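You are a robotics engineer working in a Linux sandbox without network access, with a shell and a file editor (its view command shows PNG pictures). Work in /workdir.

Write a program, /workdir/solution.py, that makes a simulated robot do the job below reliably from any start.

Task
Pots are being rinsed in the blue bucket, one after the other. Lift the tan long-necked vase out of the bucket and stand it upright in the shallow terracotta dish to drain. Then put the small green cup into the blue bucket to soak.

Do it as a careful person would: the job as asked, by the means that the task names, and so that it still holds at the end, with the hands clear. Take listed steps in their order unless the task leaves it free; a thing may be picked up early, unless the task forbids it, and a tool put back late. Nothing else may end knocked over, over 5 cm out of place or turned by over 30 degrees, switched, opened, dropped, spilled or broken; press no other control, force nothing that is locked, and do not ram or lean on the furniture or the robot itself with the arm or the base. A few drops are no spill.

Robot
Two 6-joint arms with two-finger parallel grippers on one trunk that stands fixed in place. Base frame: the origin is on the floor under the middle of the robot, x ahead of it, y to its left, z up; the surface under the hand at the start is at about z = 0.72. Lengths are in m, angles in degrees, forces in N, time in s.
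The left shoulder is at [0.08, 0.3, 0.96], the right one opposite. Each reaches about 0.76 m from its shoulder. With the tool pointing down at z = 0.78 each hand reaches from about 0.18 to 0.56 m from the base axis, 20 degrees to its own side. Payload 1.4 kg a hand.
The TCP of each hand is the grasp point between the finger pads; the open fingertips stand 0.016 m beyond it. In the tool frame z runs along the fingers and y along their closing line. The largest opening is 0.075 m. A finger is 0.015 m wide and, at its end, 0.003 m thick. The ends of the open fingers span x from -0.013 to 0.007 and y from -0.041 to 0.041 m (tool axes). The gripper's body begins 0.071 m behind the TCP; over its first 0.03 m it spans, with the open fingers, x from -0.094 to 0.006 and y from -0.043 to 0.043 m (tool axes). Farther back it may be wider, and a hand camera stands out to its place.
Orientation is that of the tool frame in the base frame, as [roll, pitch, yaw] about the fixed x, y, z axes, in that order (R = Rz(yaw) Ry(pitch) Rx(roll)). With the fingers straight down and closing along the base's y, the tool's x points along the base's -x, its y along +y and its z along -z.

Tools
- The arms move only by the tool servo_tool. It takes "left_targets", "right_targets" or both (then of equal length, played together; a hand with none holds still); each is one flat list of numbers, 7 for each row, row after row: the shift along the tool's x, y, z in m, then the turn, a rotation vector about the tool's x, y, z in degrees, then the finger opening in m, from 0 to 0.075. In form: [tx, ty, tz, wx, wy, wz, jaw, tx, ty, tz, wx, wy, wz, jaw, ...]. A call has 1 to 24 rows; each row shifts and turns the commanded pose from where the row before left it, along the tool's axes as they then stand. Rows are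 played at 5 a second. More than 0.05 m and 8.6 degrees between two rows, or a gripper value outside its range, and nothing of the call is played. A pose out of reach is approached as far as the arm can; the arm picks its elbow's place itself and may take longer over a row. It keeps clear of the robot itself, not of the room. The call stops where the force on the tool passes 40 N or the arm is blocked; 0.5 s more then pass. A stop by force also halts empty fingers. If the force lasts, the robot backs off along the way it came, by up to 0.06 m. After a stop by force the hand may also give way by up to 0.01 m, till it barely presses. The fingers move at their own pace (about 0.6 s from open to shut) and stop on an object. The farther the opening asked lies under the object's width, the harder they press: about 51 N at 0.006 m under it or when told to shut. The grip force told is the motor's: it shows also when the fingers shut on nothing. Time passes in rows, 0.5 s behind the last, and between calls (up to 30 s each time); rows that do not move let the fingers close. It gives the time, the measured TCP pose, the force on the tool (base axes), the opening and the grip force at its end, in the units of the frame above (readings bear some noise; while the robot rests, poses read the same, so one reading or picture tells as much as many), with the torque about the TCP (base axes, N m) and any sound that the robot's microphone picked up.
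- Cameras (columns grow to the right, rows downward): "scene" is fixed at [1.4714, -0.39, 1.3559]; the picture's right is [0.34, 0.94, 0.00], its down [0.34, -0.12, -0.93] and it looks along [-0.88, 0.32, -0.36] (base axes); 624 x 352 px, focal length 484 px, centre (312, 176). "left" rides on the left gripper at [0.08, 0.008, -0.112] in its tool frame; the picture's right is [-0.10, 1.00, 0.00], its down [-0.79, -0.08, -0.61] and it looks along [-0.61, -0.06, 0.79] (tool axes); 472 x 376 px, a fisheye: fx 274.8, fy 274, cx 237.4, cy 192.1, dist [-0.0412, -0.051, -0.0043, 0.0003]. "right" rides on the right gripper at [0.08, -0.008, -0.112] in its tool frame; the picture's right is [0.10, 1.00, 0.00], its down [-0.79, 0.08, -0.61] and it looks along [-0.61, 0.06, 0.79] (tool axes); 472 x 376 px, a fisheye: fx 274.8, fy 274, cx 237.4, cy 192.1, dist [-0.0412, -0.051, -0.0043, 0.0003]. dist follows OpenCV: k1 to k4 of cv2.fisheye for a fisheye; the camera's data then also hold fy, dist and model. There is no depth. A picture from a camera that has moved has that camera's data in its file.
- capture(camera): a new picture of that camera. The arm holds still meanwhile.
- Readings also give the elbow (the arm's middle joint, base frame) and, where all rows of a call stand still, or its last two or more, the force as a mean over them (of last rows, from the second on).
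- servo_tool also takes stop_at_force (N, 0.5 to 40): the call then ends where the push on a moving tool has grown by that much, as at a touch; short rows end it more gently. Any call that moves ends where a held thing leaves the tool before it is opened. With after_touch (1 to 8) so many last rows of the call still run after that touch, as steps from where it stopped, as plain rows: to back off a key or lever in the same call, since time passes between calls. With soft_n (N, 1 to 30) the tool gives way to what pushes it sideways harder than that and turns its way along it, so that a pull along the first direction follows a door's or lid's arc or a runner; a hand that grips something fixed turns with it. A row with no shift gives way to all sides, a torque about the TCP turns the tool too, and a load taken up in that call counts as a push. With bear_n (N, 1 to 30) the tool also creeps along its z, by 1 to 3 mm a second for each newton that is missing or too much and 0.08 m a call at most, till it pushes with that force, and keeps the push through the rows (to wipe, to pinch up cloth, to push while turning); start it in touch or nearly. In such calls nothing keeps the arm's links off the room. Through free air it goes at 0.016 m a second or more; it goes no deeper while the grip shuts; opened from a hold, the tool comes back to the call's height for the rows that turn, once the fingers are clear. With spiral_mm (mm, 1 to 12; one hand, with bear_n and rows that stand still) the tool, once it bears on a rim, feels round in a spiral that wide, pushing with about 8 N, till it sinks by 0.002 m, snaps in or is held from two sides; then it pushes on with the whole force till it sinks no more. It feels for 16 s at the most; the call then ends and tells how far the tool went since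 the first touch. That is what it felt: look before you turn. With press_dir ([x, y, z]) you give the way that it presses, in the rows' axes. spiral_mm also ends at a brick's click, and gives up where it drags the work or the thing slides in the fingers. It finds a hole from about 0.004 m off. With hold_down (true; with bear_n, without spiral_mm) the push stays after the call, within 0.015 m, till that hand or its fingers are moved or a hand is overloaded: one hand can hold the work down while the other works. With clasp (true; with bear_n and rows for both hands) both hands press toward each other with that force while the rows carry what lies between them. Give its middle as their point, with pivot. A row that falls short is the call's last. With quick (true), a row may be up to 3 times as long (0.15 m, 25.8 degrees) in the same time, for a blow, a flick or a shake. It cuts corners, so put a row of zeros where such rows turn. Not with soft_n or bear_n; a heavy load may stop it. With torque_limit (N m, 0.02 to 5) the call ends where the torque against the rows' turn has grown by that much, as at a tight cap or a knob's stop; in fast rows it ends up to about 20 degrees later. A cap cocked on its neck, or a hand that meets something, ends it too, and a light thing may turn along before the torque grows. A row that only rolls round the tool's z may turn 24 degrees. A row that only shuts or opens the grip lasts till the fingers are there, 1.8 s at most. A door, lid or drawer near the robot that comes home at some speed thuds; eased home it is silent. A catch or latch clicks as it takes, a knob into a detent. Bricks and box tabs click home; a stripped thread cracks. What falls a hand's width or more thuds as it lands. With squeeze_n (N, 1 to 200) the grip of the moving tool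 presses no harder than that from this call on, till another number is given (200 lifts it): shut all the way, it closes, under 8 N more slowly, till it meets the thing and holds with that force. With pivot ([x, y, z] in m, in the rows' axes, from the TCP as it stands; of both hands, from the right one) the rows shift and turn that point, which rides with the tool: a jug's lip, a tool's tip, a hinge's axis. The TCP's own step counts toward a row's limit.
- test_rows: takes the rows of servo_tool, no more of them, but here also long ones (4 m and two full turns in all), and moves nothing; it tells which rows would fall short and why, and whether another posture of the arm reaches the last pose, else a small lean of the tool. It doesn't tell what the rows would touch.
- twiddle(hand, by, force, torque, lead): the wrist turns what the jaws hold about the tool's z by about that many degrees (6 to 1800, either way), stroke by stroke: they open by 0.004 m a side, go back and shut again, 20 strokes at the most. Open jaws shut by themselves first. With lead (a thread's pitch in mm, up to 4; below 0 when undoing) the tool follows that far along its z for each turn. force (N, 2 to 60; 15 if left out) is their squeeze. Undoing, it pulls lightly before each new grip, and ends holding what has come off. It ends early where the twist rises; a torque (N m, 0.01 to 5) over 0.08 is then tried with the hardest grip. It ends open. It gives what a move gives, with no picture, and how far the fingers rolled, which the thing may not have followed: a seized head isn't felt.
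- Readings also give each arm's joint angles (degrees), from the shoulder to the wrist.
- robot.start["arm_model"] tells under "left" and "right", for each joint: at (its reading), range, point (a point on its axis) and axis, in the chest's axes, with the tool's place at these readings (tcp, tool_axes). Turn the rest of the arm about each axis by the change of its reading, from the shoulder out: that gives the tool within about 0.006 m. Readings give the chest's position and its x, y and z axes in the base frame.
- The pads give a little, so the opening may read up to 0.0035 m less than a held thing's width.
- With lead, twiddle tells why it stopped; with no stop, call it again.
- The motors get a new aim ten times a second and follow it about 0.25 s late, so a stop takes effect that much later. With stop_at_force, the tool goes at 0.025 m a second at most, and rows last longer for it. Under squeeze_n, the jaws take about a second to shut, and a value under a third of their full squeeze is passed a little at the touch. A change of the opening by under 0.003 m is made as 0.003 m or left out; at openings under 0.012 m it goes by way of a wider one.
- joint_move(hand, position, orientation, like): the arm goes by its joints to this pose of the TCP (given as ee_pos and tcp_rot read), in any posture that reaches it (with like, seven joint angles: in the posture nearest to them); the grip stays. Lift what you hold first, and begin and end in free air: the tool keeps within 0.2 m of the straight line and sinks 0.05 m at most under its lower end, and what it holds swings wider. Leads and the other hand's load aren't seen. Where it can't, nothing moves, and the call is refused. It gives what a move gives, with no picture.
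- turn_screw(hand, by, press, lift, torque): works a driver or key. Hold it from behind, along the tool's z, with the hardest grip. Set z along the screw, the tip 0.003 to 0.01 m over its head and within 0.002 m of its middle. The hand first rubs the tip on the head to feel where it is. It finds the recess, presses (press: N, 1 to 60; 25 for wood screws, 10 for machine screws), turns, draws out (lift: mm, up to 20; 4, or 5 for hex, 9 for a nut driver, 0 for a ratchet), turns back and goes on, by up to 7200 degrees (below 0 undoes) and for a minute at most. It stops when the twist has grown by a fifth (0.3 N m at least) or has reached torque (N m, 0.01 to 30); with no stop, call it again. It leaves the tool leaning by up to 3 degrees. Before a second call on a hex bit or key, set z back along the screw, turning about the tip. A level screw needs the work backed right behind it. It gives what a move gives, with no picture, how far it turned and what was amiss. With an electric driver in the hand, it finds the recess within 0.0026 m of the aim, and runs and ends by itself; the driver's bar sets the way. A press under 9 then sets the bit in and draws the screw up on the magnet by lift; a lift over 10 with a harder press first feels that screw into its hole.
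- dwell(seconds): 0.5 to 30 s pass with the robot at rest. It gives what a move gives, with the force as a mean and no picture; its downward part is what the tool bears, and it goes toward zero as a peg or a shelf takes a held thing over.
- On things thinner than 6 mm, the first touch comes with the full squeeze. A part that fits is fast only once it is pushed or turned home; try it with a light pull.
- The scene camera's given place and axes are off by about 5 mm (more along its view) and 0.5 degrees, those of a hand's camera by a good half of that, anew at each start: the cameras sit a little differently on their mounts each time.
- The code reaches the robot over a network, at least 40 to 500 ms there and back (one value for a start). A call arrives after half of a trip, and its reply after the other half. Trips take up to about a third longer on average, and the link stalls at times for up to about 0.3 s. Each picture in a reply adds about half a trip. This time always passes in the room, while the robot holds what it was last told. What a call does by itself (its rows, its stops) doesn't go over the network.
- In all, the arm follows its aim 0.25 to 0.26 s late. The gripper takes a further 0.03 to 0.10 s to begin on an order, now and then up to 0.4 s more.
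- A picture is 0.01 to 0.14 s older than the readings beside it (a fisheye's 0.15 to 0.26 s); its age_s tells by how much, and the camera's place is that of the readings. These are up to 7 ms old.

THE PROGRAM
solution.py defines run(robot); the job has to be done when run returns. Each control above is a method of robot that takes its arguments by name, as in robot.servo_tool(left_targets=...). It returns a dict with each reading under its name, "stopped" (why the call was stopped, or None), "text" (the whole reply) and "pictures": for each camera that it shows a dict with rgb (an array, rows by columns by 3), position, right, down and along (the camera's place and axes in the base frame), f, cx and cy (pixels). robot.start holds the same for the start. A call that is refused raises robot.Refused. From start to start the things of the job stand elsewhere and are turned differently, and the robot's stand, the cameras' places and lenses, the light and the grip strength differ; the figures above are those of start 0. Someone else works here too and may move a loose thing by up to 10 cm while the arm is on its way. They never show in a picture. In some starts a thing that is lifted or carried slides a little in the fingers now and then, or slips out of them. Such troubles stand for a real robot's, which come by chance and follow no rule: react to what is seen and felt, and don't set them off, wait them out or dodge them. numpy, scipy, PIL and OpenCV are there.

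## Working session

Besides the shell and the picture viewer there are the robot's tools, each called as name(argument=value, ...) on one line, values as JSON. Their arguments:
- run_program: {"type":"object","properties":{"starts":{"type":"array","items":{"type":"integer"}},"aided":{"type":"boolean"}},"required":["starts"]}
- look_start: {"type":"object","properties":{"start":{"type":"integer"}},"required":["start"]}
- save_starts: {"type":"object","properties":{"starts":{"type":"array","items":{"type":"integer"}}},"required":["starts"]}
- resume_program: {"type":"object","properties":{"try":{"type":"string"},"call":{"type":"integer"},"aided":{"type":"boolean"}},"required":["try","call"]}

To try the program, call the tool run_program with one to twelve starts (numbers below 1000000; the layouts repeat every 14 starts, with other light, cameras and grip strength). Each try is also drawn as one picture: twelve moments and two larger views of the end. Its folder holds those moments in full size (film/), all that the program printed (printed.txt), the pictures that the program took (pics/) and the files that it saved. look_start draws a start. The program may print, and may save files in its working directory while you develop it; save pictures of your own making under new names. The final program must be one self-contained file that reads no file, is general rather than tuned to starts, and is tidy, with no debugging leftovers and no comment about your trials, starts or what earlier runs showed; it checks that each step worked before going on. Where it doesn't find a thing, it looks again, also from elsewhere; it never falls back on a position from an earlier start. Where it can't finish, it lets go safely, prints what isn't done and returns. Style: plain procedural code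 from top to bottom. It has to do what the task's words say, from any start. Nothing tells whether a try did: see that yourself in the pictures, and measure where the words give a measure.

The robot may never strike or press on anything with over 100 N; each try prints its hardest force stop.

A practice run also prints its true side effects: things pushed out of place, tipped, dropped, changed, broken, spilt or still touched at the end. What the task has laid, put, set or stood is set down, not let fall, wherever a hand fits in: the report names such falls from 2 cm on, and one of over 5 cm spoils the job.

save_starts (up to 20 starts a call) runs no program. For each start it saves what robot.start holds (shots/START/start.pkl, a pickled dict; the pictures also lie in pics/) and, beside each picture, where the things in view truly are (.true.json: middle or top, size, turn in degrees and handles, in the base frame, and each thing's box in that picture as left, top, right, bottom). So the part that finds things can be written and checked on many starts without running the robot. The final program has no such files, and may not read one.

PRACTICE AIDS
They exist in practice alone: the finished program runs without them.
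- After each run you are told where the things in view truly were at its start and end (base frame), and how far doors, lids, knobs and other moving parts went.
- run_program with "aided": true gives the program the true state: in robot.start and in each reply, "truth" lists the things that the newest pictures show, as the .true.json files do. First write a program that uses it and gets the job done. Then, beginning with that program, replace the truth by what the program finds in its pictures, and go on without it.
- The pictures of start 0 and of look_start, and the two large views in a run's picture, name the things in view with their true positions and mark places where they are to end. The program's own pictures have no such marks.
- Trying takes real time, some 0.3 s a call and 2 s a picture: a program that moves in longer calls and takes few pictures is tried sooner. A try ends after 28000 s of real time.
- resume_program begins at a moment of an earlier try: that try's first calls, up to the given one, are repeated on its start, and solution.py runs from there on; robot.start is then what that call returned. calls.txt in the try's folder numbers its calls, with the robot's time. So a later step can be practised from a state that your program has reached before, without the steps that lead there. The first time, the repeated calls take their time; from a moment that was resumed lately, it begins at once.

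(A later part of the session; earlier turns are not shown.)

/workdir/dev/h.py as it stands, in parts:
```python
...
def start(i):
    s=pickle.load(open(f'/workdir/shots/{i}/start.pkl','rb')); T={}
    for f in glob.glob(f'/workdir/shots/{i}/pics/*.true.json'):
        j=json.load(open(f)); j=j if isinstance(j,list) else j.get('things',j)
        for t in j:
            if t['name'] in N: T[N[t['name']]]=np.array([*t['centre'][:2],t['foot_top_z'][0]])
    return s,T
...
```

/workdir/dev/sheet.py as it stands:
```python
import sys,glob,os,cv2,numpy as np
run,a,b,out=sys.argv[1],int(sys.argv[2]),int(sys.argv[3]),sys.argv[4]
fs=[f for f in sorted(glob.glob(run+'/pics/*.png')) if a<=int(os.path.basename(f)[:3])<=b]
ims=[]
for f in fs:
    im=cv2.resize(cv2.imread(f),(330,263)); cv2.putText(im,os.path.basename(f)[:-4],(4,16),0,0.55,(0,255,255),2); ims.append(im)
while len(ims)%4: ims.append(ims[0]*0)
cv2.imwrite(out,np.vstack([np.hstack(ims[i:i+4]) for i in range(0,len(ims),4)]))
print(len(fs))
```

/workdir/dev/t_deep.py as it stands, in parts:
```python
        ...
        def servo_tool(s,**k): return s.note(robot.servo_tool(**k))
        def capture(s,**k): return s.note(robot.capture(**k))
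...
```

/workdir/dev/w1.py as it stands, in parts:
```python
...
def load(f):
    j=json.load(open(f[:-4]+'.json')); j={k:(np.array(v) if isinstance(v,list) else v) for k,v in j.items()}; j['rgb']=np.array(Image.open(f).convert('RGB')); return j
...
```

View /tmp/s87.png

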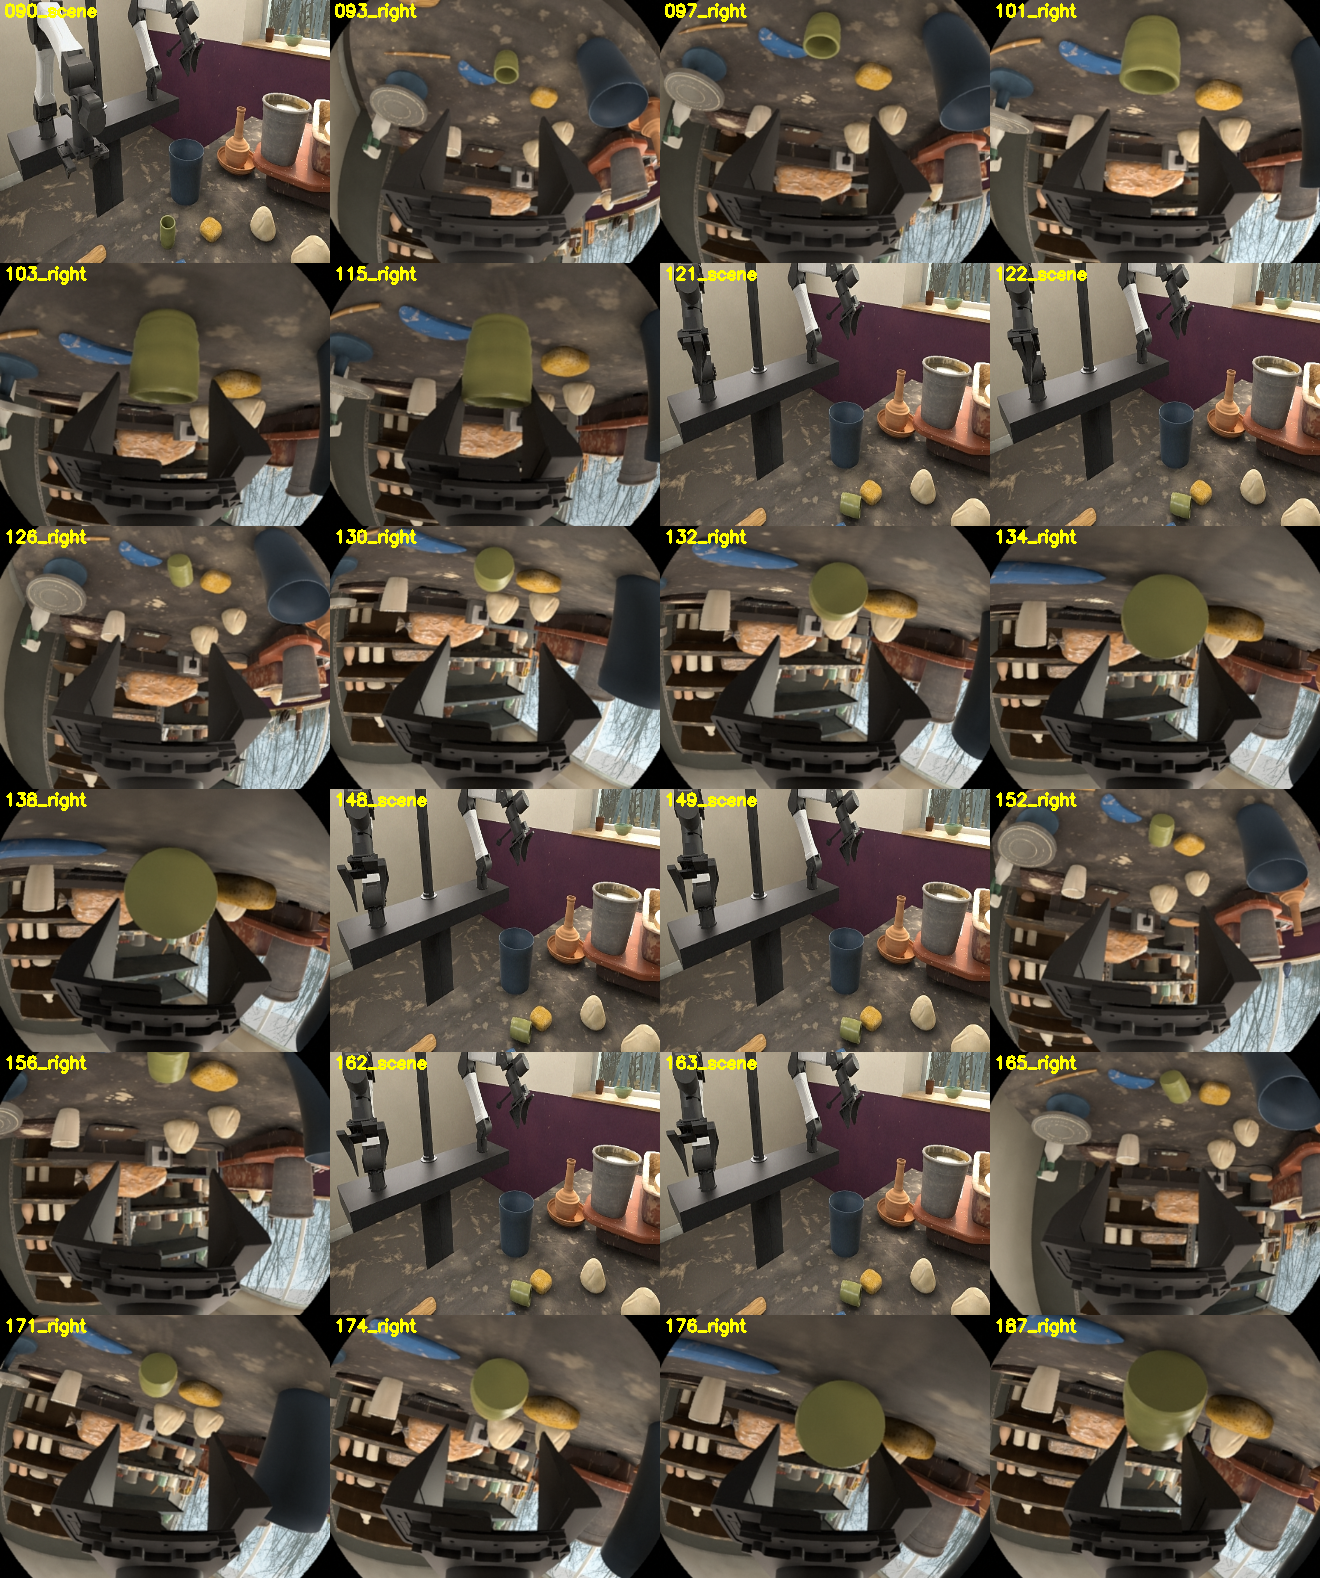

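View /tmp/s88.png

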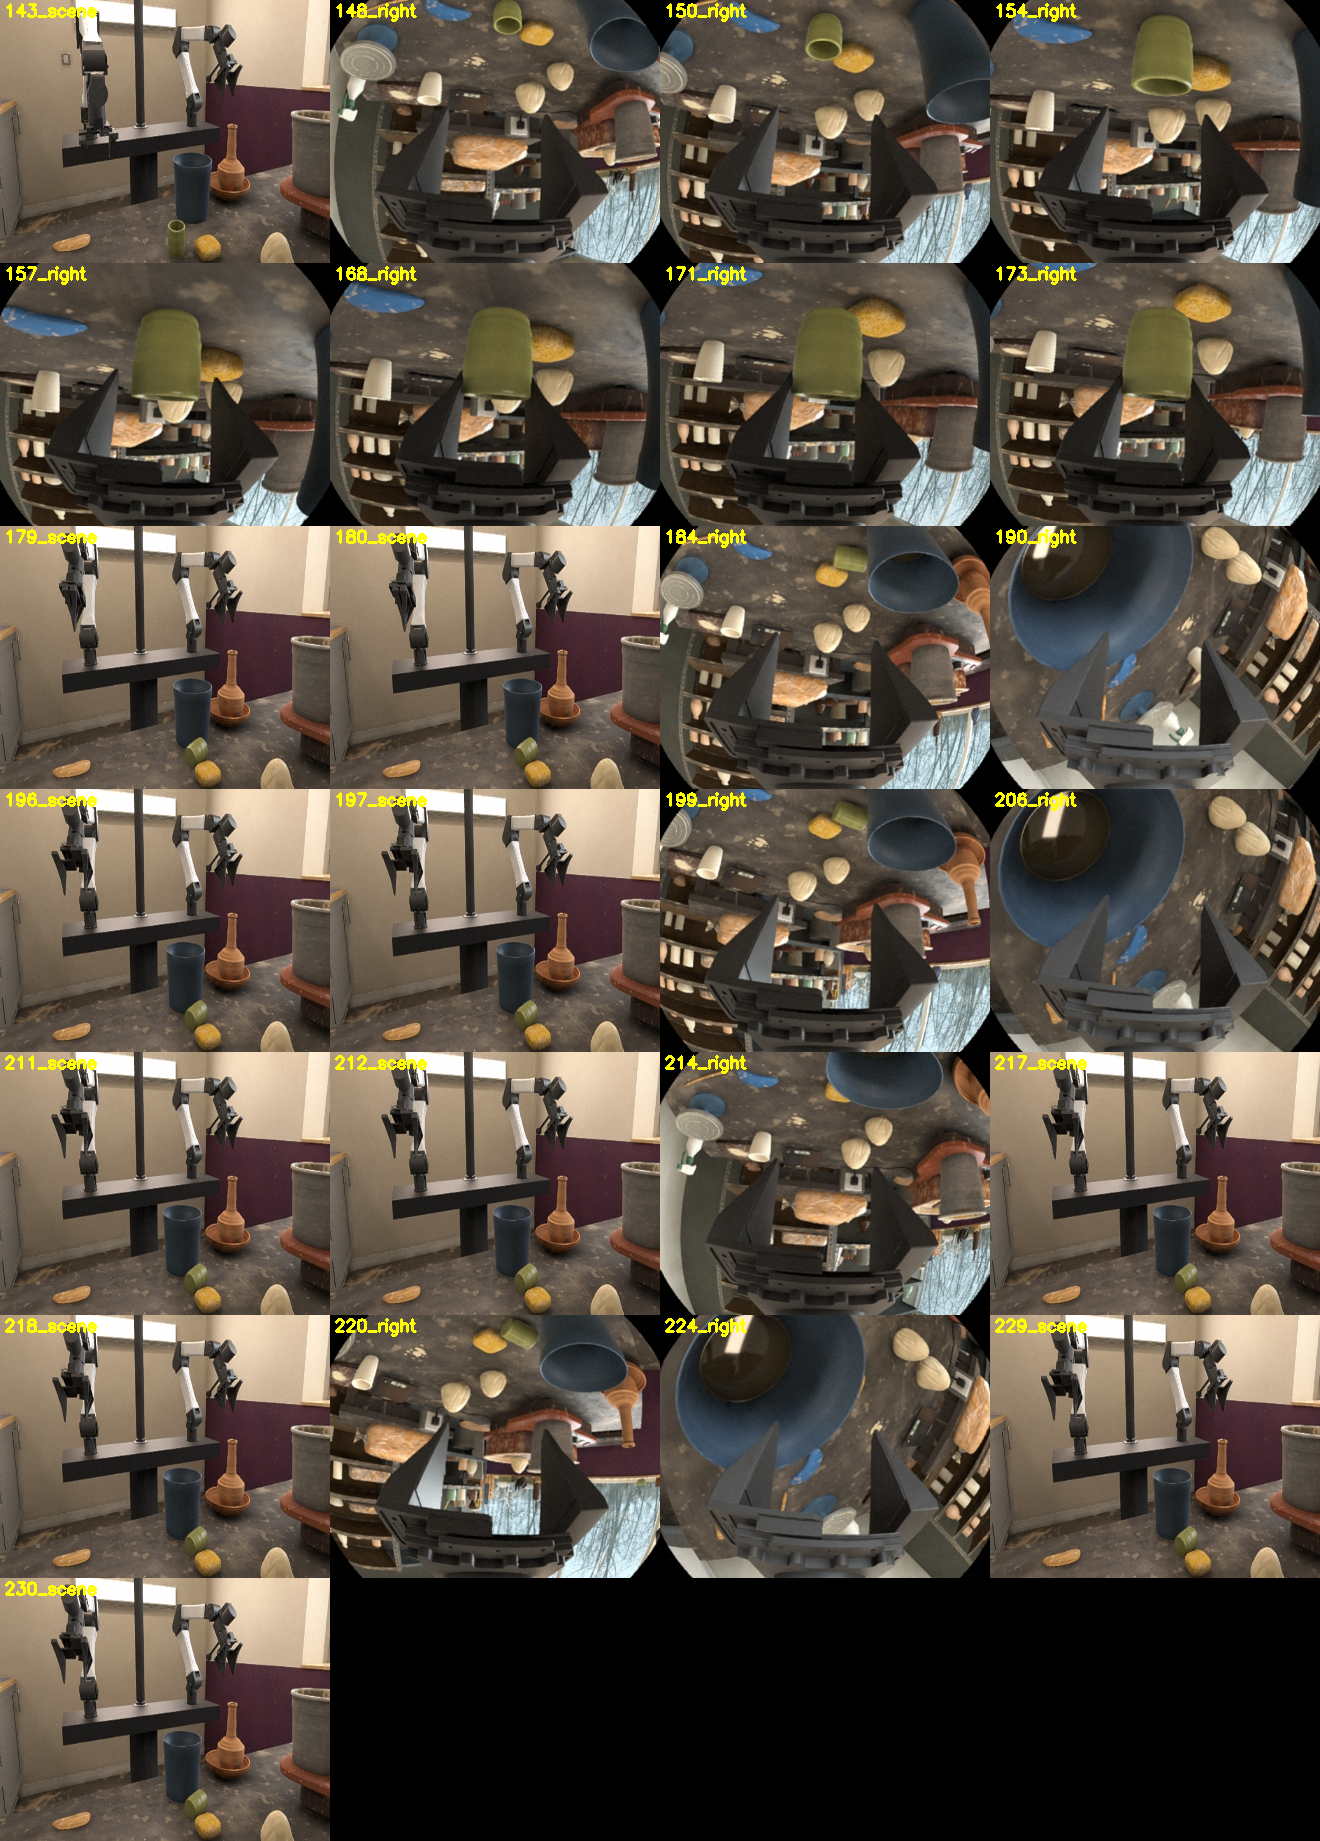

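```bash
cd /workdir && cp dev/main.py dev/main_v8.py && cat dev/main.py dev/wrap.py > solution.py && cat dev/tr && python dev/sheet.py runs/056_start90 15 125 /tmp/s90.png && python - <<'E'
import pickle,glob,numpy as np
f=glob.glob('shots/*/start.pkl')[0]; s=pickle.load(open(f,'rb'))
m=s['arm_model']['right']
for k,v in m.items(): print(k,np.round(v,3).tolist())
E
```

```text
#!/bin/sh
sed 's/  */ /g' /workdir/runs/$1/trace.txt | grep -v -E "capture (left|right|scene)$" | cut -c1-${2:-140}
26
at [-0.26, 26.79, 0.0, 93.16, 59.45, 89.77, -0.27]
range [[-148.0, 173.0], [-88.0, 118.0], [0.0, 0.0], [2.0, 175.0], [-88.0, 88.0], [2.0, 178.0], [-118.0, 118.0]]
point [[0.06, -0.3, -0.041], [0.08, -0.3, 0.0], [0.08, -0.3, 0.0], [0.199, -0.301, 0.236], [0.441, -0.302, 0.165], [0.482, -0.302, 0.092], [0.442, -0.302, 0.056]]
axis [[0.0, 0.0, 1.0], [0.004, 1.0, 0.0], [0.0, 0.0, 0.0], [0.004, 1.0, 0.0], [0.004, 1.0, 0.0], [-1.0, 0.004, -0.01], [0.01, 0.004, -1.0]]Traceback (most recent call last):
  File "<stdin>", line 4, in <module>
    return _wrapfunc(a, 'round', decimals=decimals, out=out)
    return _wrapit(obj, method, *args, **kwds)
    result = getattr(arr, method)(*args, **kwds)
numpy._core._exceptions._UFuncOutputCastingError: Cannot cast ufunc 'multiply' output from dtype('float64') to dtype('bool') with casting rule 'same_kind'
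```

run_program(starts=[87,88,90], aided=true)

```text
start 87: the program ran to its end; ended at 190 s after 146 calls; force stops 0; side effects: none; picture: runs/057_start87/film.png
truly, at the start (base frame, m): long-necked vase middle [0.55, 0.07, 0.829], turned -90.0 degrees; terracotta dish middle [0.606, 0.384, 0.74], turned 15.0 degrees; green cup middle [0.651, -0.124, 0.751], turned 56.0 degrees; small slop tub middle [0.55, 0.072, 0.795], turned -90.0 degrees; wooden rib middle [0.533, -0.347, 0.723], turned -90.0 degrees; wooden modeling stick middle [0.695, -0.338, 0.724], turned -85.0 degrees; rubber kidney rib middle [0.729, -0.18, 0.723], turned -110.0 degrees; water pail middle [0.778, 0.408, 0.907], turned -90.0 degrees; banding wheel head middle [0.83, -0.368, 0.796], turned to -0.0 degrees (shut 0.0, open 360.0)
truly, at the end (base frame, m): long-necked vase middle [0.602, 0.388, 0.831], turned -57.0 degrees; terracotta dish middle [0.606, 0.384, 0.74], turned 15.0 degrees; small slop tub middle [0.551, 0.074, 0.795], turned -91.0 degrees; wooden rib middle [0.533, -0.347, 0.723], turned -90.0 degrees
truly, parts that move: banding wheel head turns from 0 (shut) to 360 (open) degrees: -0 at the start, -0 to -0 on the way, -0 at the end; wheel speed knob turns from 0 (shut) to 200 (open) degrees: 0 at the start, 0 to 0 on the way, 0 at the end; wheel direction switch turns from 14 (shut) to -14 (open) degrees: 14 at the start, 14 to 14 on the way, 14 at the end; wheel power switch turns from 14 (shut) to -14 (open) degrees: 14 at the start, 14 to 14 on the way, 14 at the end; mister trigger turns from 0 (shut) to 20 (open) degrees: -0 at the start, -0 to -0 on the way, -0 at the end
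Done.

start 88: the program ran to its end; ended at 273 s after 190 calls; force stops 0; side effects: none; picture: runs/057_start88/film.png
truly, at the start (base frame, m): long-necked vase middle [0.55, 0.01, 0.829], turned -90.0 degrees; terracotta dish middle [0.491, 0.226, 0.74], turned -75.0 degrees; green cup middle [0.689, -0.122, 0.751], turned 138.0 degrees; small slop tub middle [0.55, 0.012, 0.795], turned -90.0 degrees; wooden rib middle [0.533, -0.407, 0.723], turned -90.0 degrees; wooden modeling stick middle [0.695, -0.398, 0.724], turned -85.0 degrees; rubber kidney rib middle [0.729, -0.24, 0.723], turned -110.0 degrees; water pail middle [0.778, 0.358, 0.907], turned -90.0 degrees; throwing sponge middle [0.73, -0.04, 0.732]
truly, at the end (base frame, m): long-necked vase middle [0.504, 0.236, 0.831], turned -69.0 degrees; terracotta dish middle [0.491, 0.226, 0.74], turned -75.0 degrees; small slop tub middle [0.549, 0.013, 0.795], turned -90.0 degrees; wooden rib middle [0.533, -0.407, 0.723], turned -90.0 degrees
truly, parts that move: wheel speed knob turns from 0 (shut) to 200 (open) degrees: 0 at the start, 0 to 0 on the way, 0 at the end; banding wheel head turns from 0 (shut) to 360 (open) degrees: -0 at the start, -0 to -0 on the way, -0 at the end
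Done.

start 90: the program ran to its end; ended at 226 s after 145 calls; force stops 0; side effects: none; picture: runs/057_start90/film.png
truly, at the start (base frame, m): long-necked vase middle [0.5, 0.01, 0.829], turned -90.0 degrees; terracotta dish middle [0.475, 0.401, 0.74], turned -107.0 degrees; green cup middle [0.604, -0.227, 0.751], turned 82.0 degrees; small slop tub middle [0.5, 0.012, 0.795], turned -90.0 degrees; wooden rib middle [0.483, -0.407, 0.723], turned -90.0 degrees; wooden modeling stick middle [0.645, -0.398, 0.724], turned -85.0 degrees; rubber kidney rib middle [0.679, -0.24, 0.723], turned -110.0 degrees; water pail middle [0.728, 0.358, 0.907], turned -90.0 degrees; banding wheel head middle [0.78, -0.428, 0.796], turned to -0.0 degrees (shut 0.0, open 360.0); throwing sponge middle [0.68, -0.04, 0.732]; wheel speed knob middle [0.722, 0.565, 0.836], turned to 0.0 degrees (shut 0.0, open 200.0); banding wheel middle [0.78, -0.428, 0.749], turned -90.0 degrees
truly, at the end (base frame, m): long-necked vase middle [0.466, 0.396, 0.831], turned -40.0 degrees; terracotta dish middle [0.475, 0.401, 0.74], turned -107.0 degrees; green cup middle [0.514, 0.021, 0.755], turned 133.0 degrees; small slop tub middle [0.505, 0.015, 0.795], turned -92.0 degrees; wooden rib middle [0.483, -0.407, 0.723], turned -90.0 degrees
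truly, parts that move: banding wheel head turns from 0 (shut) to 360 (open) degrees: -0 at the start, -0 to -0 on the way, -0 at the end; wheel speed knob turns from 0 (shut) to 200 (open) degrees: 0 at the start, 0 to 0 on the way, 0 at the end; wheel direction switch turns from 14 (shut) to -14 (open) degrees: 14 at the start, 14 to 14 on the way, 14 at the end; wheel power switch turns from 14 (shut) to -14 (open) degrees: 14 at the start, 14 to 14 on the way, 14 at the end; mister trigger turns from 0 (shut) to 20 (open) degrees: -0 at the start, -0 to -0 on the way, -0 at the end
Done.
```

View /tmp/s90.png

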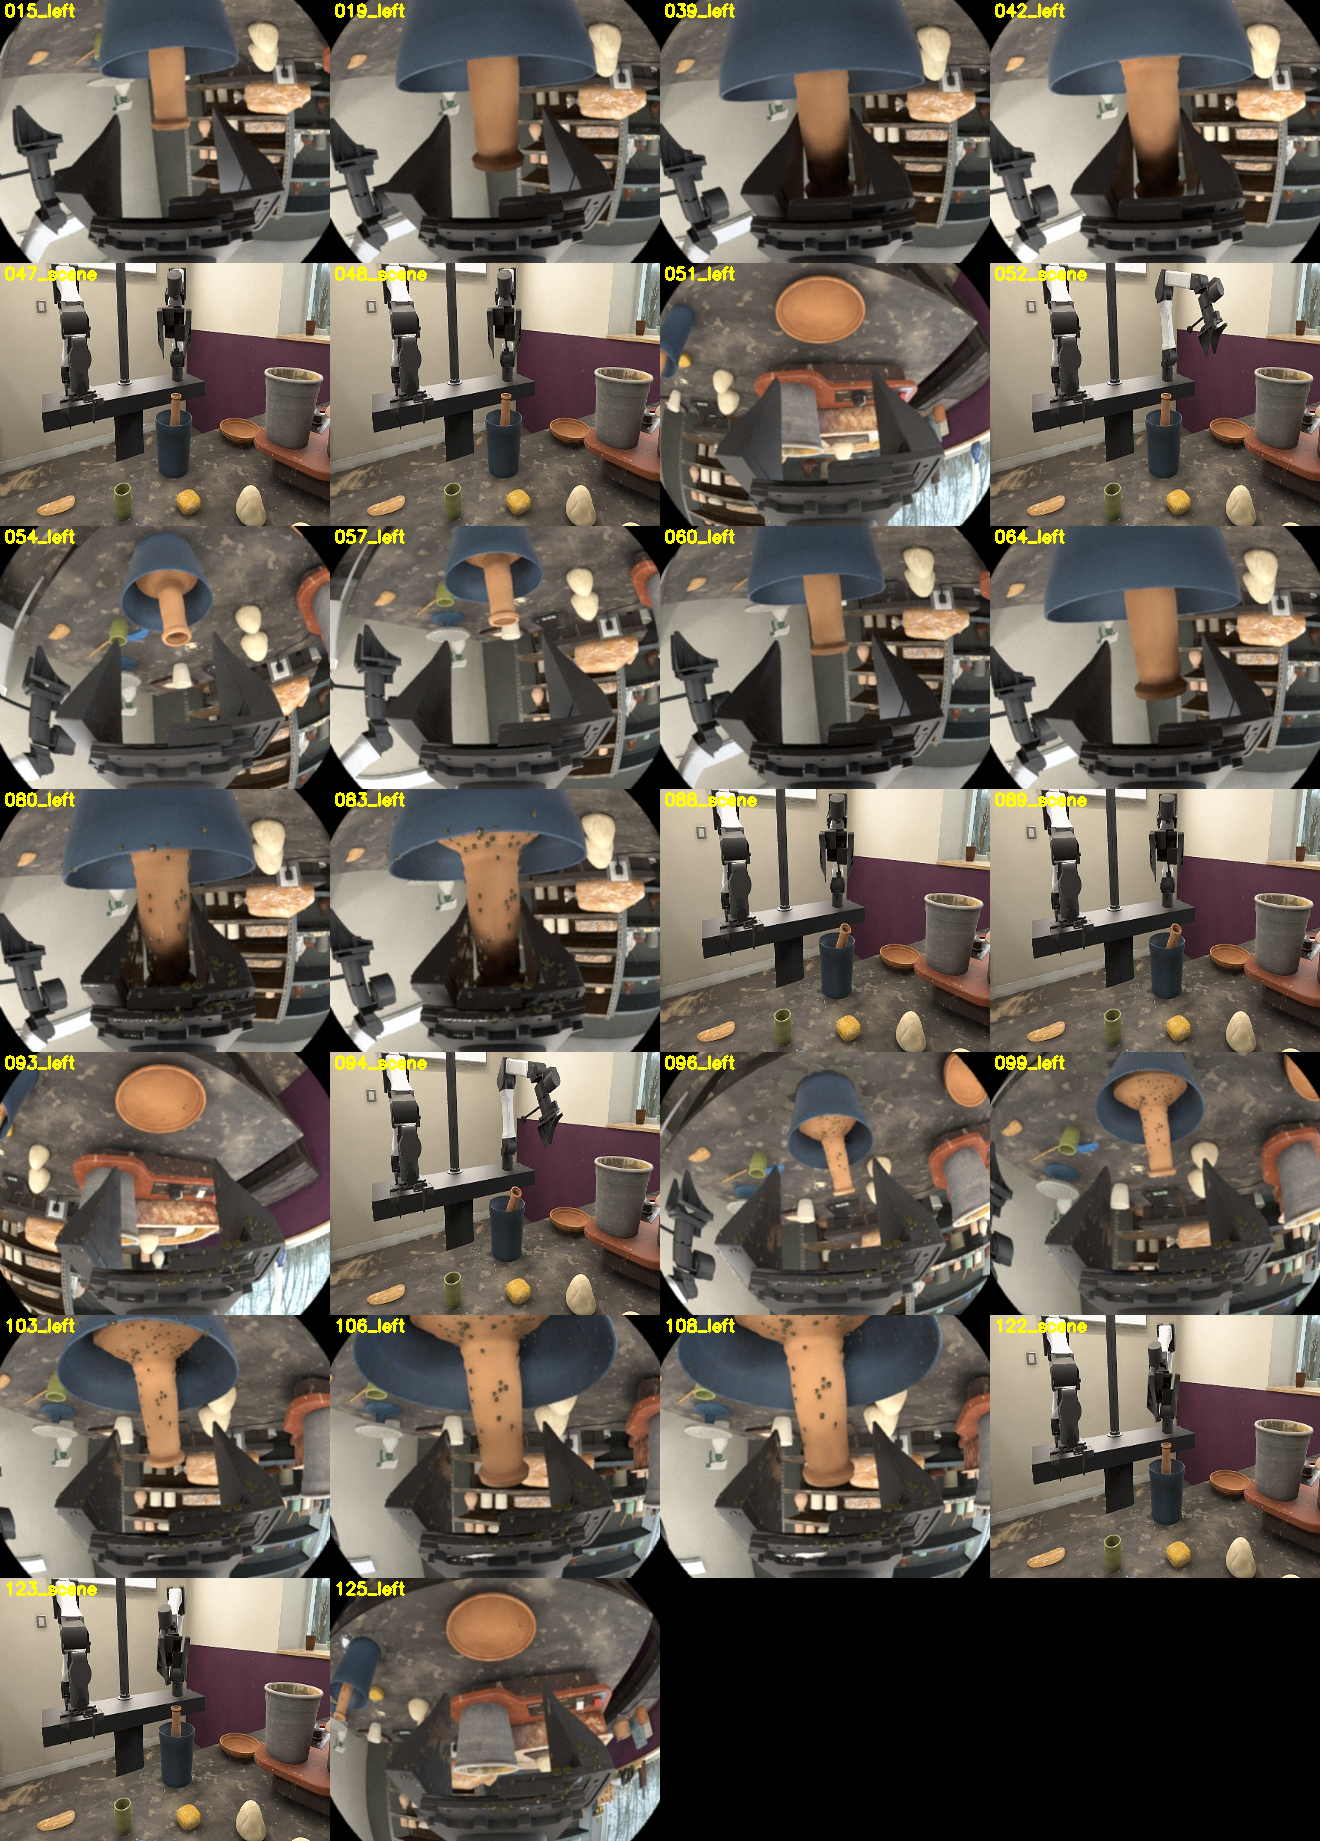

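```bash
cd /workdir && ls dev; cat dev/t_deep.py | head -60; sed -n 95,112p runs/056_start87/calls.txt | tr '\n' ';'; echo; sed -n 145,158p runs/056_start88/calls.txt | tr '\n' ';'
```

```text
base.py
bench.py
bench_v4.pkl
bench_v5a.pkl
bench_v5b.pkl
bench_v5c.pkl
c1.py
c2.py
cam.py
cmp.py
col.py
dbg.py
e1.py
e10.py
e11.py
e12.py
e13.py
e14.py
e15.py
e16.py
e17.py
e18.py
e2.py
e3.py
e4.py
e5.py
e6.py
e7.py
e8.py
e9.py
ev.py
f1.py
f2.py
f3.py
f4.py
f5.py
f6.py
f7.py
f8.py
f9.py
g1.py
h.py
kin.py
l1.py
l2.py
l3.py
l4.py
low.py
m1.py
main.py
main_v1.py
main_v2.py
main_v3.py
main_v4.py
main_v5.py
main_v6.py
main_v7.py
main_v8.py
mkset.py
null.py
s1.py
set
sheet.py
sheet_a.png
sheet_b.png
sm
stress.py
t1.py
t2.py
t3.py
t4.py
t_close.py
t_close2.py
t_close3.py
t_deep.py
t_lib.py
t_lift.py
t_lift2.py
t_lift3.py
t_low.py
tr
vis.py
w1.py
w2.py
w3.py
wrap.py
z.png
z2.png

def run(robot):
    global CUP_TILT, IN_BUCKET
    T={}
    class P:
        start=robot.start
        def servo_tool(s,**k): return s.note(robot.servo_tool(**k))
        def capture(s,**k): return s.note(robot.capture(**k))
        def note(s,r):
            for t in r.get('truth') or []: T[t['name']]=t
            return r
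    p=P(); p.note(robot.start); left,arm=new_arm(p,'left'),new_arm(p,'right')
    drain_vase(left); park(left); out=open('res.txt','w')
    tub=lambda:np.array(T['small slop tub']['centre'])
    for tilt,inb in ((38,16),(34,16),(42,16),(38,10),(38,22),(34,10),(42,22),(30,10),(34,22),(38,16)):
        for swerve in SWERVES:
            if holds(arm): break
            CUP_TILT=38; park(arm)
            bucket=locate(arm,lambda pic:find(pic,BUCKET))['foot']; cup=locate(arm,find_cup)
            if cup is None: return
            if grasp_cup(arm,cup['foot'],bucket,swerve): lift(arm,watch_cup,0.011)
        CUP_TILT,IN_BUCKET=tilt,inb/1000
        bucket=enter_bucket(arm,bucket)
        if bucket is None: return
        ahead=outward(arm,bucket); t0=tub()
        place=bucket+IN_BUCKET*ahead+(BUCKET['floor']+max(held_length(arm),CUP_GRIP))*UP
        short=lower(arm,place,(ahead,CUP_TILT)); p.capture(camera='right'); c=T['green cup']; d=(np.array(c['centre'])-tub())*1000
        print(tilt,inb,'short %.0f'%(1000*(short or 0)),'len %.0f'%(1000*held_length(arm)),'cup z',c['foot_top_z'][0],'t',c['tilt'],'off %.0f %.0f'%(d@ahead,d@np.cross(UP,ahead)),'tub moved %.0f'%((tub()-t0)@ahead*1000),file=out,flush=True)
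        climb(arm,bucket[2]+RIM_HEIGHT+0.04)
95 125.7 s servo_tool;96 125.9 s capture;97 128.2 s servo_tool;98 130.2 s servo_tool;99 134.5 s servo_tool;100 135.6 s servo_tool;101 135.8 s capture;102 136.8 s capture;103 147.2 s servo_tool;104 149.1 s servo_tool;105 149.3 s capture;106 160.1 s servo_tool;107 162.1 s servo_tool;108 162.2 s capture;109 164.8 s servo_tool;110 165.0 s capture;111 167.1 s servo_tool;112 167.3 s capture;
145 207.3 s servo_tool;146 207.5 s capture;147 209.5 s servo_tool;148 211.5 s servo_tool;149 216.1 s servo_tool;150 217.3 s servo_tool;151 217.5 s capture;152 218.7 s capture;153 229.3 s servo_tool;154 231.3 s servo_tool;155 231.6 s capture;156 244.0 s servo_tool;157 246.0 s servo_tool;158 247.2 s servo_tool;
```

```bash
cd /workdir && cat dev/null.py; sed -n 14,82p runs/056_start90/calls.txt | awk '{printf "%s:%s%s ", $1,$2,($4=="capture"?"C":"")}'; echo; ls shots | tr '\n' ' '; cat dev/t_lift3.py | head -50; cat runs/056_start90/pics/064_left.json; echo; cat runs/056_start90/pics/080_left.json
```

```text
def run(robot):
    for r in (robot.start, robot.dwell(seconds=1), robot.capture(camera='scene')):
        for t in r.get('truth') or []:
            if t['name'] in ('small slop tub','long-necked vase'): print(t['name'][:6],t['centre'],t['tilt'],t['foot_top_z'],{k:v for k,v in t.items() if 'ml' in k or 'water' in k or 'liquid' in k})
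14:25.1 15:26.4 16:26.8C 17:29.3 18:30.8 19:32.1 20:35.4 21:37.2 22:38.5 23:39.9 24:41.1 25:42.4 26:43.6 27:44.9 28:46.2 29:47.4 30:48.7 31:50.0 32:50.4C 33:52.2 34:52.7C 35:54.7 36:56.9 37:59.5 38:60.0C 39:61.2C 40:67.2 41:67.6C 42:68.7C 43:72.7 44:73.1C 45:77.3 46:77.7C 47:80.8 48:82.1 49:82.5C 50:85.0 51:86.3 52:86.7C 53:89.0 54:90.5 55:91.8 56:93.1 57:96.4 58:98.0 59:99.3 60:100.6 61:101.8 62:103.1 63:104.9 64:106.7 65:107.0C 66:108.9 67:109.2C 68:111.1 69:113.2 70:115.9 71:116.3C 72:117.7C 73:123.3 74:124.5 75:124.9C 76:125.7C 77:129.4 78:129.8C 79:133.5 80:133.9C 81:136.8 82:138.1 
0 1 10 11 12 13 14 15 16 17 18 19 2 3 4 5 6 7 8 9 
import pickle
def run(robot):
    T={}; LOG=[]; S={'tag':None}
    class P:
        start=robot.start
        def servo_tool(s,**k):
            r=s.note(robot.servo_tool(**k))
            LOG.append((S['tag'],r['t'],np.array(r['left_ee_pos']),arm['aim'][0].copy(),r['left_opening'],dict(T['long-necked vase']),dict(T['small slop tub']),r['stopped']))
            return r
        def capture(s,**k): return s.note(robot.capture(**k))
        def note(s,r):
            for t in r.get('truth') or []: T[t['name']]=t
            return r
    p=P(); p.note(robot.start); arm=new_arm(p,'left')
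    dish=locate(arm,lambda pic:find(pic,DISH))['foot']
    level_by(arm,find(view(arm,dish),DISH,at_height(dish,TABLE)))
    tub=lambda:np.array(T['small slop tub']['centre']); V=lambda:T['long-necked vase']
    rng=np.random.default_rng(int(robot.start['left_ee_pos'][0]*1e4)); foot=None
    def look(foot):
        n=find(hand_picture(arm),NECK,foot,0.03)
        return None if n is None or angle_between(n['axis'],UP)>10 else n['foot']+NECK_MIDDLE*(n['axis']-UP)
    k=0
    try:
      for it in range(20):
        if k>=GRIPS or T['small slop tub']['tilt']>5 or not 0.33<tub()[0]<0.62 or abs(tub()[1])>0.14: break
        S['tag']=('approach',k,0)
        if foot is None:
            vase=find_vase(view(arm,tub(),0,0.1),at_height(tub(),TABLE))
            if vase is None: continue
            if angle_between(vase['axis'],UP)>MOST_LEAN:
                right_vase(arm,vase,0); continue
            ah=outward(arm,vase['foot']); st=(ah,60)
            foot=close_in(arm,vase['foot']+NECK_MIDDLE*(vase['axis']-UP),look,NECK_MIDDLE*UP,st,[(0.09,0.085,15),(0.05,0.02,0)])
        else:
            settle(arm,foot+NECK_MIDDLE*UP,st,0.003,0.02); foot=look(foot)
        if foot is None:
            let_go(arm); continue
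        set_jaw(arm,0.06); settle(arm,foot+VASE_GRIP*UP,st,0.0015,0.02)
        t0=tub(); S['tag']=('grip',k,0)
        if not grip(arm,VASE,foot,UP): foot=None; continue
        home=arm['position']; aim0=arm['aim']; t1=tub()
        S['tag']=('E',k,tuple(ah)); climb(arm,home[2]+0.05)
        S['tag']=('Down',k,tuple(ah)); lower(arm,home,st)
        if not holds(arm): print('slip-out at',S['tag']); break
        S['tag']=('open',k,0); set_jaw(arm,OPEN)
        k+=1; foot=foot+tub()-t0
        if V()['tilt']>9:
            let_go(arm); foot=None
    finally: pickle.dump(LOG,open('lift.pkl','wb'))
{"position": [0.398, 0.104, 0.8874], "right": [0.5949, 0.7994, 0.0846], "down": [-0.1503, 0.0073, 0.9886], "along": [0.7896, -0.6008, 0.1245], "f": 274.8, "cx": 237.4, "cy": 192.1, "fy": 274.0, "dist": [-0.0412, -0.051, -0.0043, 0.0003], "model": "fisheye", "age_s": 0.177}
{"position": [0.3941, 0.1069, 0.8939], "right": [0.5932, 0.8008, 0.0826], "down": [-0.1078, -0.0227, 0.9939], "along": [0.7978, -0.5985, 0.0729], "f": 274.8, "cx": 237.4, "cy": 192.1, "fy": 274.0, "dist": [-0.0412, -0.051, -0.0043, 0.0003], "model": "fisheye", "age_s": 0.184}
```

```bash
cd /workdir && cat > solution.py <<'E'
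def run(robot):
    s=robot.start; print(s['t'],s['left_ee_pos'],s['left_tcp_rot'],s['left_opening'],s['left_wrist_force'])
    for r in (robot.start, robot.capture(camera='scene')):
        for t in r.get('truth') or []:
            if t['name'] in ('small slop tub','long-necked vase'): print(t['name'][:6],t['centre'],t['tilt'],t['foot_top_z'])
E
```

```text
(no output)
```

resume_program(try="056_start90", call=56, aided=true)

```text
start 90: the program ran to its end; ended at 94 s after 1 calls; force stops 0; side effects: long-necked vase was let fall 3 cm into its place; picture: runs/058_start90/film.png
truly, at the start (base frame, m): long-necked vase middle [0.5, 0.01, 0.829], turned -90.0 degrees; terracotta dish middle [0.475, 0.401, 0.74], turned -107.0 degrees; green cup middle [0.604, -0.227, 0.751], turned 82.0 degrees; small slop tub middle [0.5, 0.012, 0.795], turned -90.0 degrees; wooden rib middle [0.483, -0.407, 0.723], turned -90.0 degrees; wooden modeling stick middle [0.645, -0.398, 0.724], turned -85.0 degrees; rubber kidney rib middle [0.679, -0.24, 0.723], turned -110.0 degrees; water pail middle [0.728, 0.358, 0.907], turned -90.0 degrees; banding wheel head middle [0.78, -0.428, 0.796], turned to -0.0 degrees (shut 0.0, open 360.0); throwing sponge middle [0.68, -0.04, 0.732]; wheel speed knob middle [0.722, 0.565, 0.836], turned to 0.0 degrees (shut 0.0, open 200.0); banding wheel middle [0.78, -0.428, 0.749], turned -90.0 degrees
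truly, at the end (base frame, m): long-necked vase middle [0.503, 0.016, 0.829], turned -92.0 degrees; terracotta dish middle [0.475, 0.401, 0.74], turned -107.0 degrees; green cup middle [0.604, -0.227, 0.751], turned 82.0 degrees; small slop tub middle [0.5, 0.012, 0.795], turned -90.0 degrees; wooden rib middle [0.483, -0.407, 0.723], turned -90.0 degrees; throwing sponge middle [0.68, -0.04, 0.732]; wooden modeling stick middle [0.645, -0.398, 0.724], turned -85.0 degrees; rubber kidney rib middle [0.679, -0.24, 0.723], turned -110.0 degrees; small porcelain lump middle [0.8, 0.101, 0.75]; water pail middle [0.728, 0.358, 0.907], turned -90.0 degrees; banding wheel head middle [0.78, -0.428, 0.796], turned to -0.0 degrees (shut 0.0, open 360.0); banding wheel middle [0.78, -0.428, 0.749], turned -90.0 degrees
truly, parts that move: banding wheel head turns from 0 (shut) to 360 (open) degrees: -0 at the start, -0 to -0 on the way, -0 at the end; wheel speed knob turns from 0 (shut) to 200 (open) degrees: 0 at the start, 0 to 0 on the way, 0 at the end
93.1 [0.5087, 0.0227, 0.8754] [179.8, 59.7, 146.2] 0.0605 [-0.4, 0.0, 1.0]
long-n [0.503, 0.016, 0.829] 2 [0.722, 0.936]
small  [0.5, 0.012, 0.795] 0 [0.72, 0.87]
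long-n [0.503, 0.016, 0.829] 2 [0.722, 0.936]
small  [0.5, 0.012, 0.795] 0 [0.72, 0.87]
```

resume_program(try="056_start90", call=58, aided=true)

```text
start 90: the program ran to its end; ended at 99 s after 1 calls; force stops 0; side effects: neck vase is still touched; something was spilt; picture: runs/059_start90/film.png
truly, at the start (base frame, m): long-necked vase middle [0.5, 0.01, 0.829], turned -90.0 degrees; terracotta dish middle [0.475, 0.401, 0.74], turned -107.0 degrees; green cup middle [0.604, -0.227, 0.751], turned 82.0 degrees; small slop tub middle [0.5, 0.012, 0.795], turned -90.0 degrees; wooden rib middle [0.483, -0.407, 0.723], turned -90.0 degrees; wooden modeling stick middle [0.645, -0.398, 0.724], turned -85.0 degrees; rubber kidney rib middle [0.679, -0.24, 0.723], turned -110.0 degrees; water pail middle [0.728, 0.358, 0.907], turned -90.0 degrees; banding wheel head middle [0.78, -0.428, 0.796], turned to -0.0 degrees (shut 0.0, open 360.0); throwing sponge middle [0.68, -0.04, 0.732]; wheel speed knob middle [0.722, 0.565, 0.836], turned to 0.0 degrees (shut 0.0, open 200.0); banding wheel middle [0.78, -0.428, 0.749], turned -90.0 degrees
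truly, at the end (base frame, m): long-necked vase middle [0.502, 0.021, 0.828], turned -89.0 degrees; terracotta dish middle [0.475, 0.401, 0.74], turned -107.0 degrees; green cup middle [0.604, -0.227, 0.751], turned 82.0 degrees; small slop tub middle [0.501, 0.015, 0.795], turned -89.0 degrees; wooden rib middle [0.483, -0.407, 0.723], turned -90.0 degrees; throwing sponge middle [0.68, -0.04, 0.732]; wooden modeling stick middle [0.645, -0.398, 0.724], turned -85.0 degrees; rubber kidney rib middle [0.679, -0.24, 0.723], turned -110.0 degrees; small porcelain lump middle [0.8, 0.101, 0.75]; water pail middle [0.728, 0.358, 0.907], turned -90.0 degrees; banding wheel middle [0.78, -0.428, 0.749], turned -90.0 degrees
truly, parts that move: banding wheel head turns from 0 (shut) to 360 (open) degrees: -0 at the start, -0 to -0 on the way, -0 at the end; wheel speed knob turns from 0 (shut) to 200 (open) degrees: 0 at the start, 0 to 0 on the way, 0 at the end
98.0 [0.5075, 0.0209, 0.8739] [-179.8, 59.5, 146.2] 0.0374 [-1.6, 0.7, 0.2]
long-n [0.502, 0.021, 0.828] 1 [0.723, 0.934]
small  [0.501, 0.015, 0.795] 0 [0.72, 0.87]
long-n [0.502, 0.021, 0.828] 1 [0.723, 0.934]
small  [0.501, 0.015, 0.795] 0 [0.72, 0.87]
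```

resume_program(try="056_start90", call=62, aided=true)

```text
start 90: the program ran to its end; ended at 104 s after 1 calls; force stops 0; side effects: neck vase is still touched; something was spilt; picture: runs/060_start90/film.png
truly, at the start (base frame, m): long-necked vase middle [0.5, 0.01, 0.829], turned -90.0 degrees; terracotta dish middle [0.475, 0.401, 0.74], turned -107.0 degrees; green cup middle [0.604, -0.227, 0.751], turned 82.0 degrees; small slop tub middle [0.5, 0.012, 0.795], turned -90.0 degrees; wooden rib middle [0.483, -0.407, 0.723], turned -90.0 degrees; wooden modeling stick middle [0.645, -0.398, 0.724], turned -85.0 degrees; rubber kidney rib middle [0.679, -0.24, 0.723], turned -110.0 degrees; water pail middle [0.728, 0.358, 0.907], turned -90.0 degrees; banding wheel head middle [0.78, -0.428, 0.796], turned to -0.0 degrees (shut 0.0, open 360.0); throwing sponge middle [0.68, -0.04, 0.732]; wheel speed knob middle [0.722, 0.565, 0.836], turned to 0.0 degrees (shut 0.0, open 200.0); banding wheel middle [0.78, -0.428, 0.749], turned -90.0 degrees
truly, at the end (base frame, m): long-necked vase middle [0.511, 0.016, 0.838], turned -89.0 degrees; terracotta dish middle [0.475, 0.401, 0.74], turned -107.0 degrees; green cup middle [0.604, -0.227, 0.751], turned 82.0 degrees; small slop tub middle [0.511, 0.009, 0.795], turned -88.0 degrees; wooden rib middle [0.483, -0.407, 0.723], turned -90.0 degrees; throwing sponge middle [0.68, -0.04, 0.732]; wooden modeling stick middle [0.645, -0.398, 0.724], turned -85.0 degrees; rubber kidney rib middle [0.679, -0.24, 0.723], turned -110.0 degrees; small porcelain lump middle [0.8, 0.101, 0.75]; water pail middle [0.728, 0.358, 0.907], turned -90.0 degrees; banding wheel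 middle [0.78, -0.428, 0.749], turned -90.0 degrees
truly, parts that move: banding wheel head turns from 0 (shut) to 360 (open) degrees: -0 at the start, -0 to -0 on the way, -0 at the end; wheel speed knob turns from 0 (shut) to 200 (open) degrees: 0 at the start, 0 to 0 on the way, 0 at the end
103.1 [0.5157, 0.016, 0.8856] [179.6, 60.6, 145.8] 0.0376 [-2.1, 1.0, -2.2]
long-n [0.512, 0.015, 0.839] 2 [0.733, 0.946]
small  [0.511, 0.009, 0.795] 0 [0.72, 0.87]
long-n [0.511, 0.015, 0.838] 2 [0.732, 0.944]
small  [0.511, 0.009, 0.795] 0 [0.72, 0.87]
```

```bash
cd /workdir && cat > solution.py <<'E'
def show(tag,r):
    T={t['name'][:5]:t for t in r.get('truth') or []}
    print(tag,r['t'],r['left_ee_pos'],r['left_opening'],r['left_grip_force'],*[(T[n]['centre'],T[n]['tilt']) for n in ('long-','small') if n in T])
def run(robot):
    show('s',robot.start)
    for sq in (3,6,10,16,25,36,200):
        show(sq,robot.servo_tool(left_targets=[0.0]*7*4,squeeze_n=sq))
        robot.capture(camera='left')
E
```

```text
(no output)
```

resume_program(try="056_start90", call=56, aided=true)

```text
start 90: the program crashed; ended at 93 s after 0 calls; force stops 0; side effects: long-necked vase was let fall 3 cm into its place; picture: runs/061_start90/film.png
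truly, at the start (base frame, m): long-necked vase middle [0.5, 0.01, 0.829], turned -90.0 degrees; terracotta dish middle [0.475, 0.401, 0.74], turned -107.0 degrees; green cup middle [0.604, -0.227, 0.751], turned 82.0 degrees; small slop tub middle [0.5, 0.012, 0.795], turned -90.0 degrees; wooden rib middle [0.483, -0.407, 0.723], turned -90.0 degrees; wooden modeling stick middle [0.645, -0.398, 0.724], turned -85.0 degrees; rubber kidney rib middle [0.679, -0.24, 0.723], turned -110.0 degrees; water pail middle [0.728, 0.358, 0.907], turned -90.0 degrees; banding wheel head middle [0.78, -0.428, 0.796], turned to -0.0 degrees (shut 0.0, open 360.0); throwing sponge middle [0.68, -0.04, 0.732]; wheel speed knob middle [0.722, 0.565, 0.836], turned to 0.0 degrees (shut 0.0, open 200.0); banding wheel middle [0.78, -0.428, 0.749], turned -90.0 degrees
truly, at the end (base frame, m): long-necked vase middle [0.503, 0.016, 0.829], turned -92.0 degrees; terracotta dish middle [0.475, 0.401, 0.74], turned -107.0 degrees; green cup middle [0.604, -0.227, 0.751], turned 82.0 degrees; small slop tub middle [0.5, 0.012, 0.795], turned -90.0 degrees; wooden rib middle [0.483, -0.407, 0.723], turned -90.0 degrees; throwing sponge middle [0.68, -0.04, 0.732]; wooden modeling stick middle [0.645, -0.398, 0.724], turned -85.0 degrees; rubber kidney rib middle [0.679, -0.24, 0.723], turned -110.0 degrees; small porcelain lump middle [0.8, 0.101, 0.75]; water pail middle [0.728, 0.358, 0.907], turned -90.0 degrees; banding wheel middle [0.78, -0.428, 0.749], turned -90.0 degrees
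truly, parts that move: banding wheel head turns from 0 (shut) to 360 (open) degrees: -0 at the start, -0 to -0 on the way, -0 at the end; wheel speed knob turns from 0 (shut) to 200 (open) degrees: 0 at the start, 0 to 0 on the way, 0 at the end
Traceback (most recent call last):
  File "solution.py", line 5, in run
    show('s',robot.start)
    ~~~~^^^^^^^^^^^^^^^^^
  File "solution.py", line 3, in show
    print(tag,r['t'],r['left_ee_pos'],r['left_opening'],r['left_grip_force'],*[(T[n]['centre'],T[n]['tilt']) for n in ('long-','small') if n in T])
                                                                                               ~~~~^^^^^^^^
KeyError: 'tilt'
```

```bash
cd /workdir && sed -i "s/T={t\['name'\]\[:5\]:t for t in r.get('truth') or \[\]}/T={t['name'][:5]:t for t in r.get('truth') or [] if t['name'] in ('small slop tub','long-necked vase')}/" solution.py && cat solution.py | head -3
```

```text
def show(tag,r):
    T={t['name'][:5]:t for t in r.get('truth') or [] if t['name'] in ('small slop tub','long-necked vase')}
    print(tag,r['t'],r['left_ee_pos'],r['left_opening'],r['left_grip_force'],*[(T[n]['centre'],T[n]['tilt']) for n in ('long-','small') if n in T])
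```

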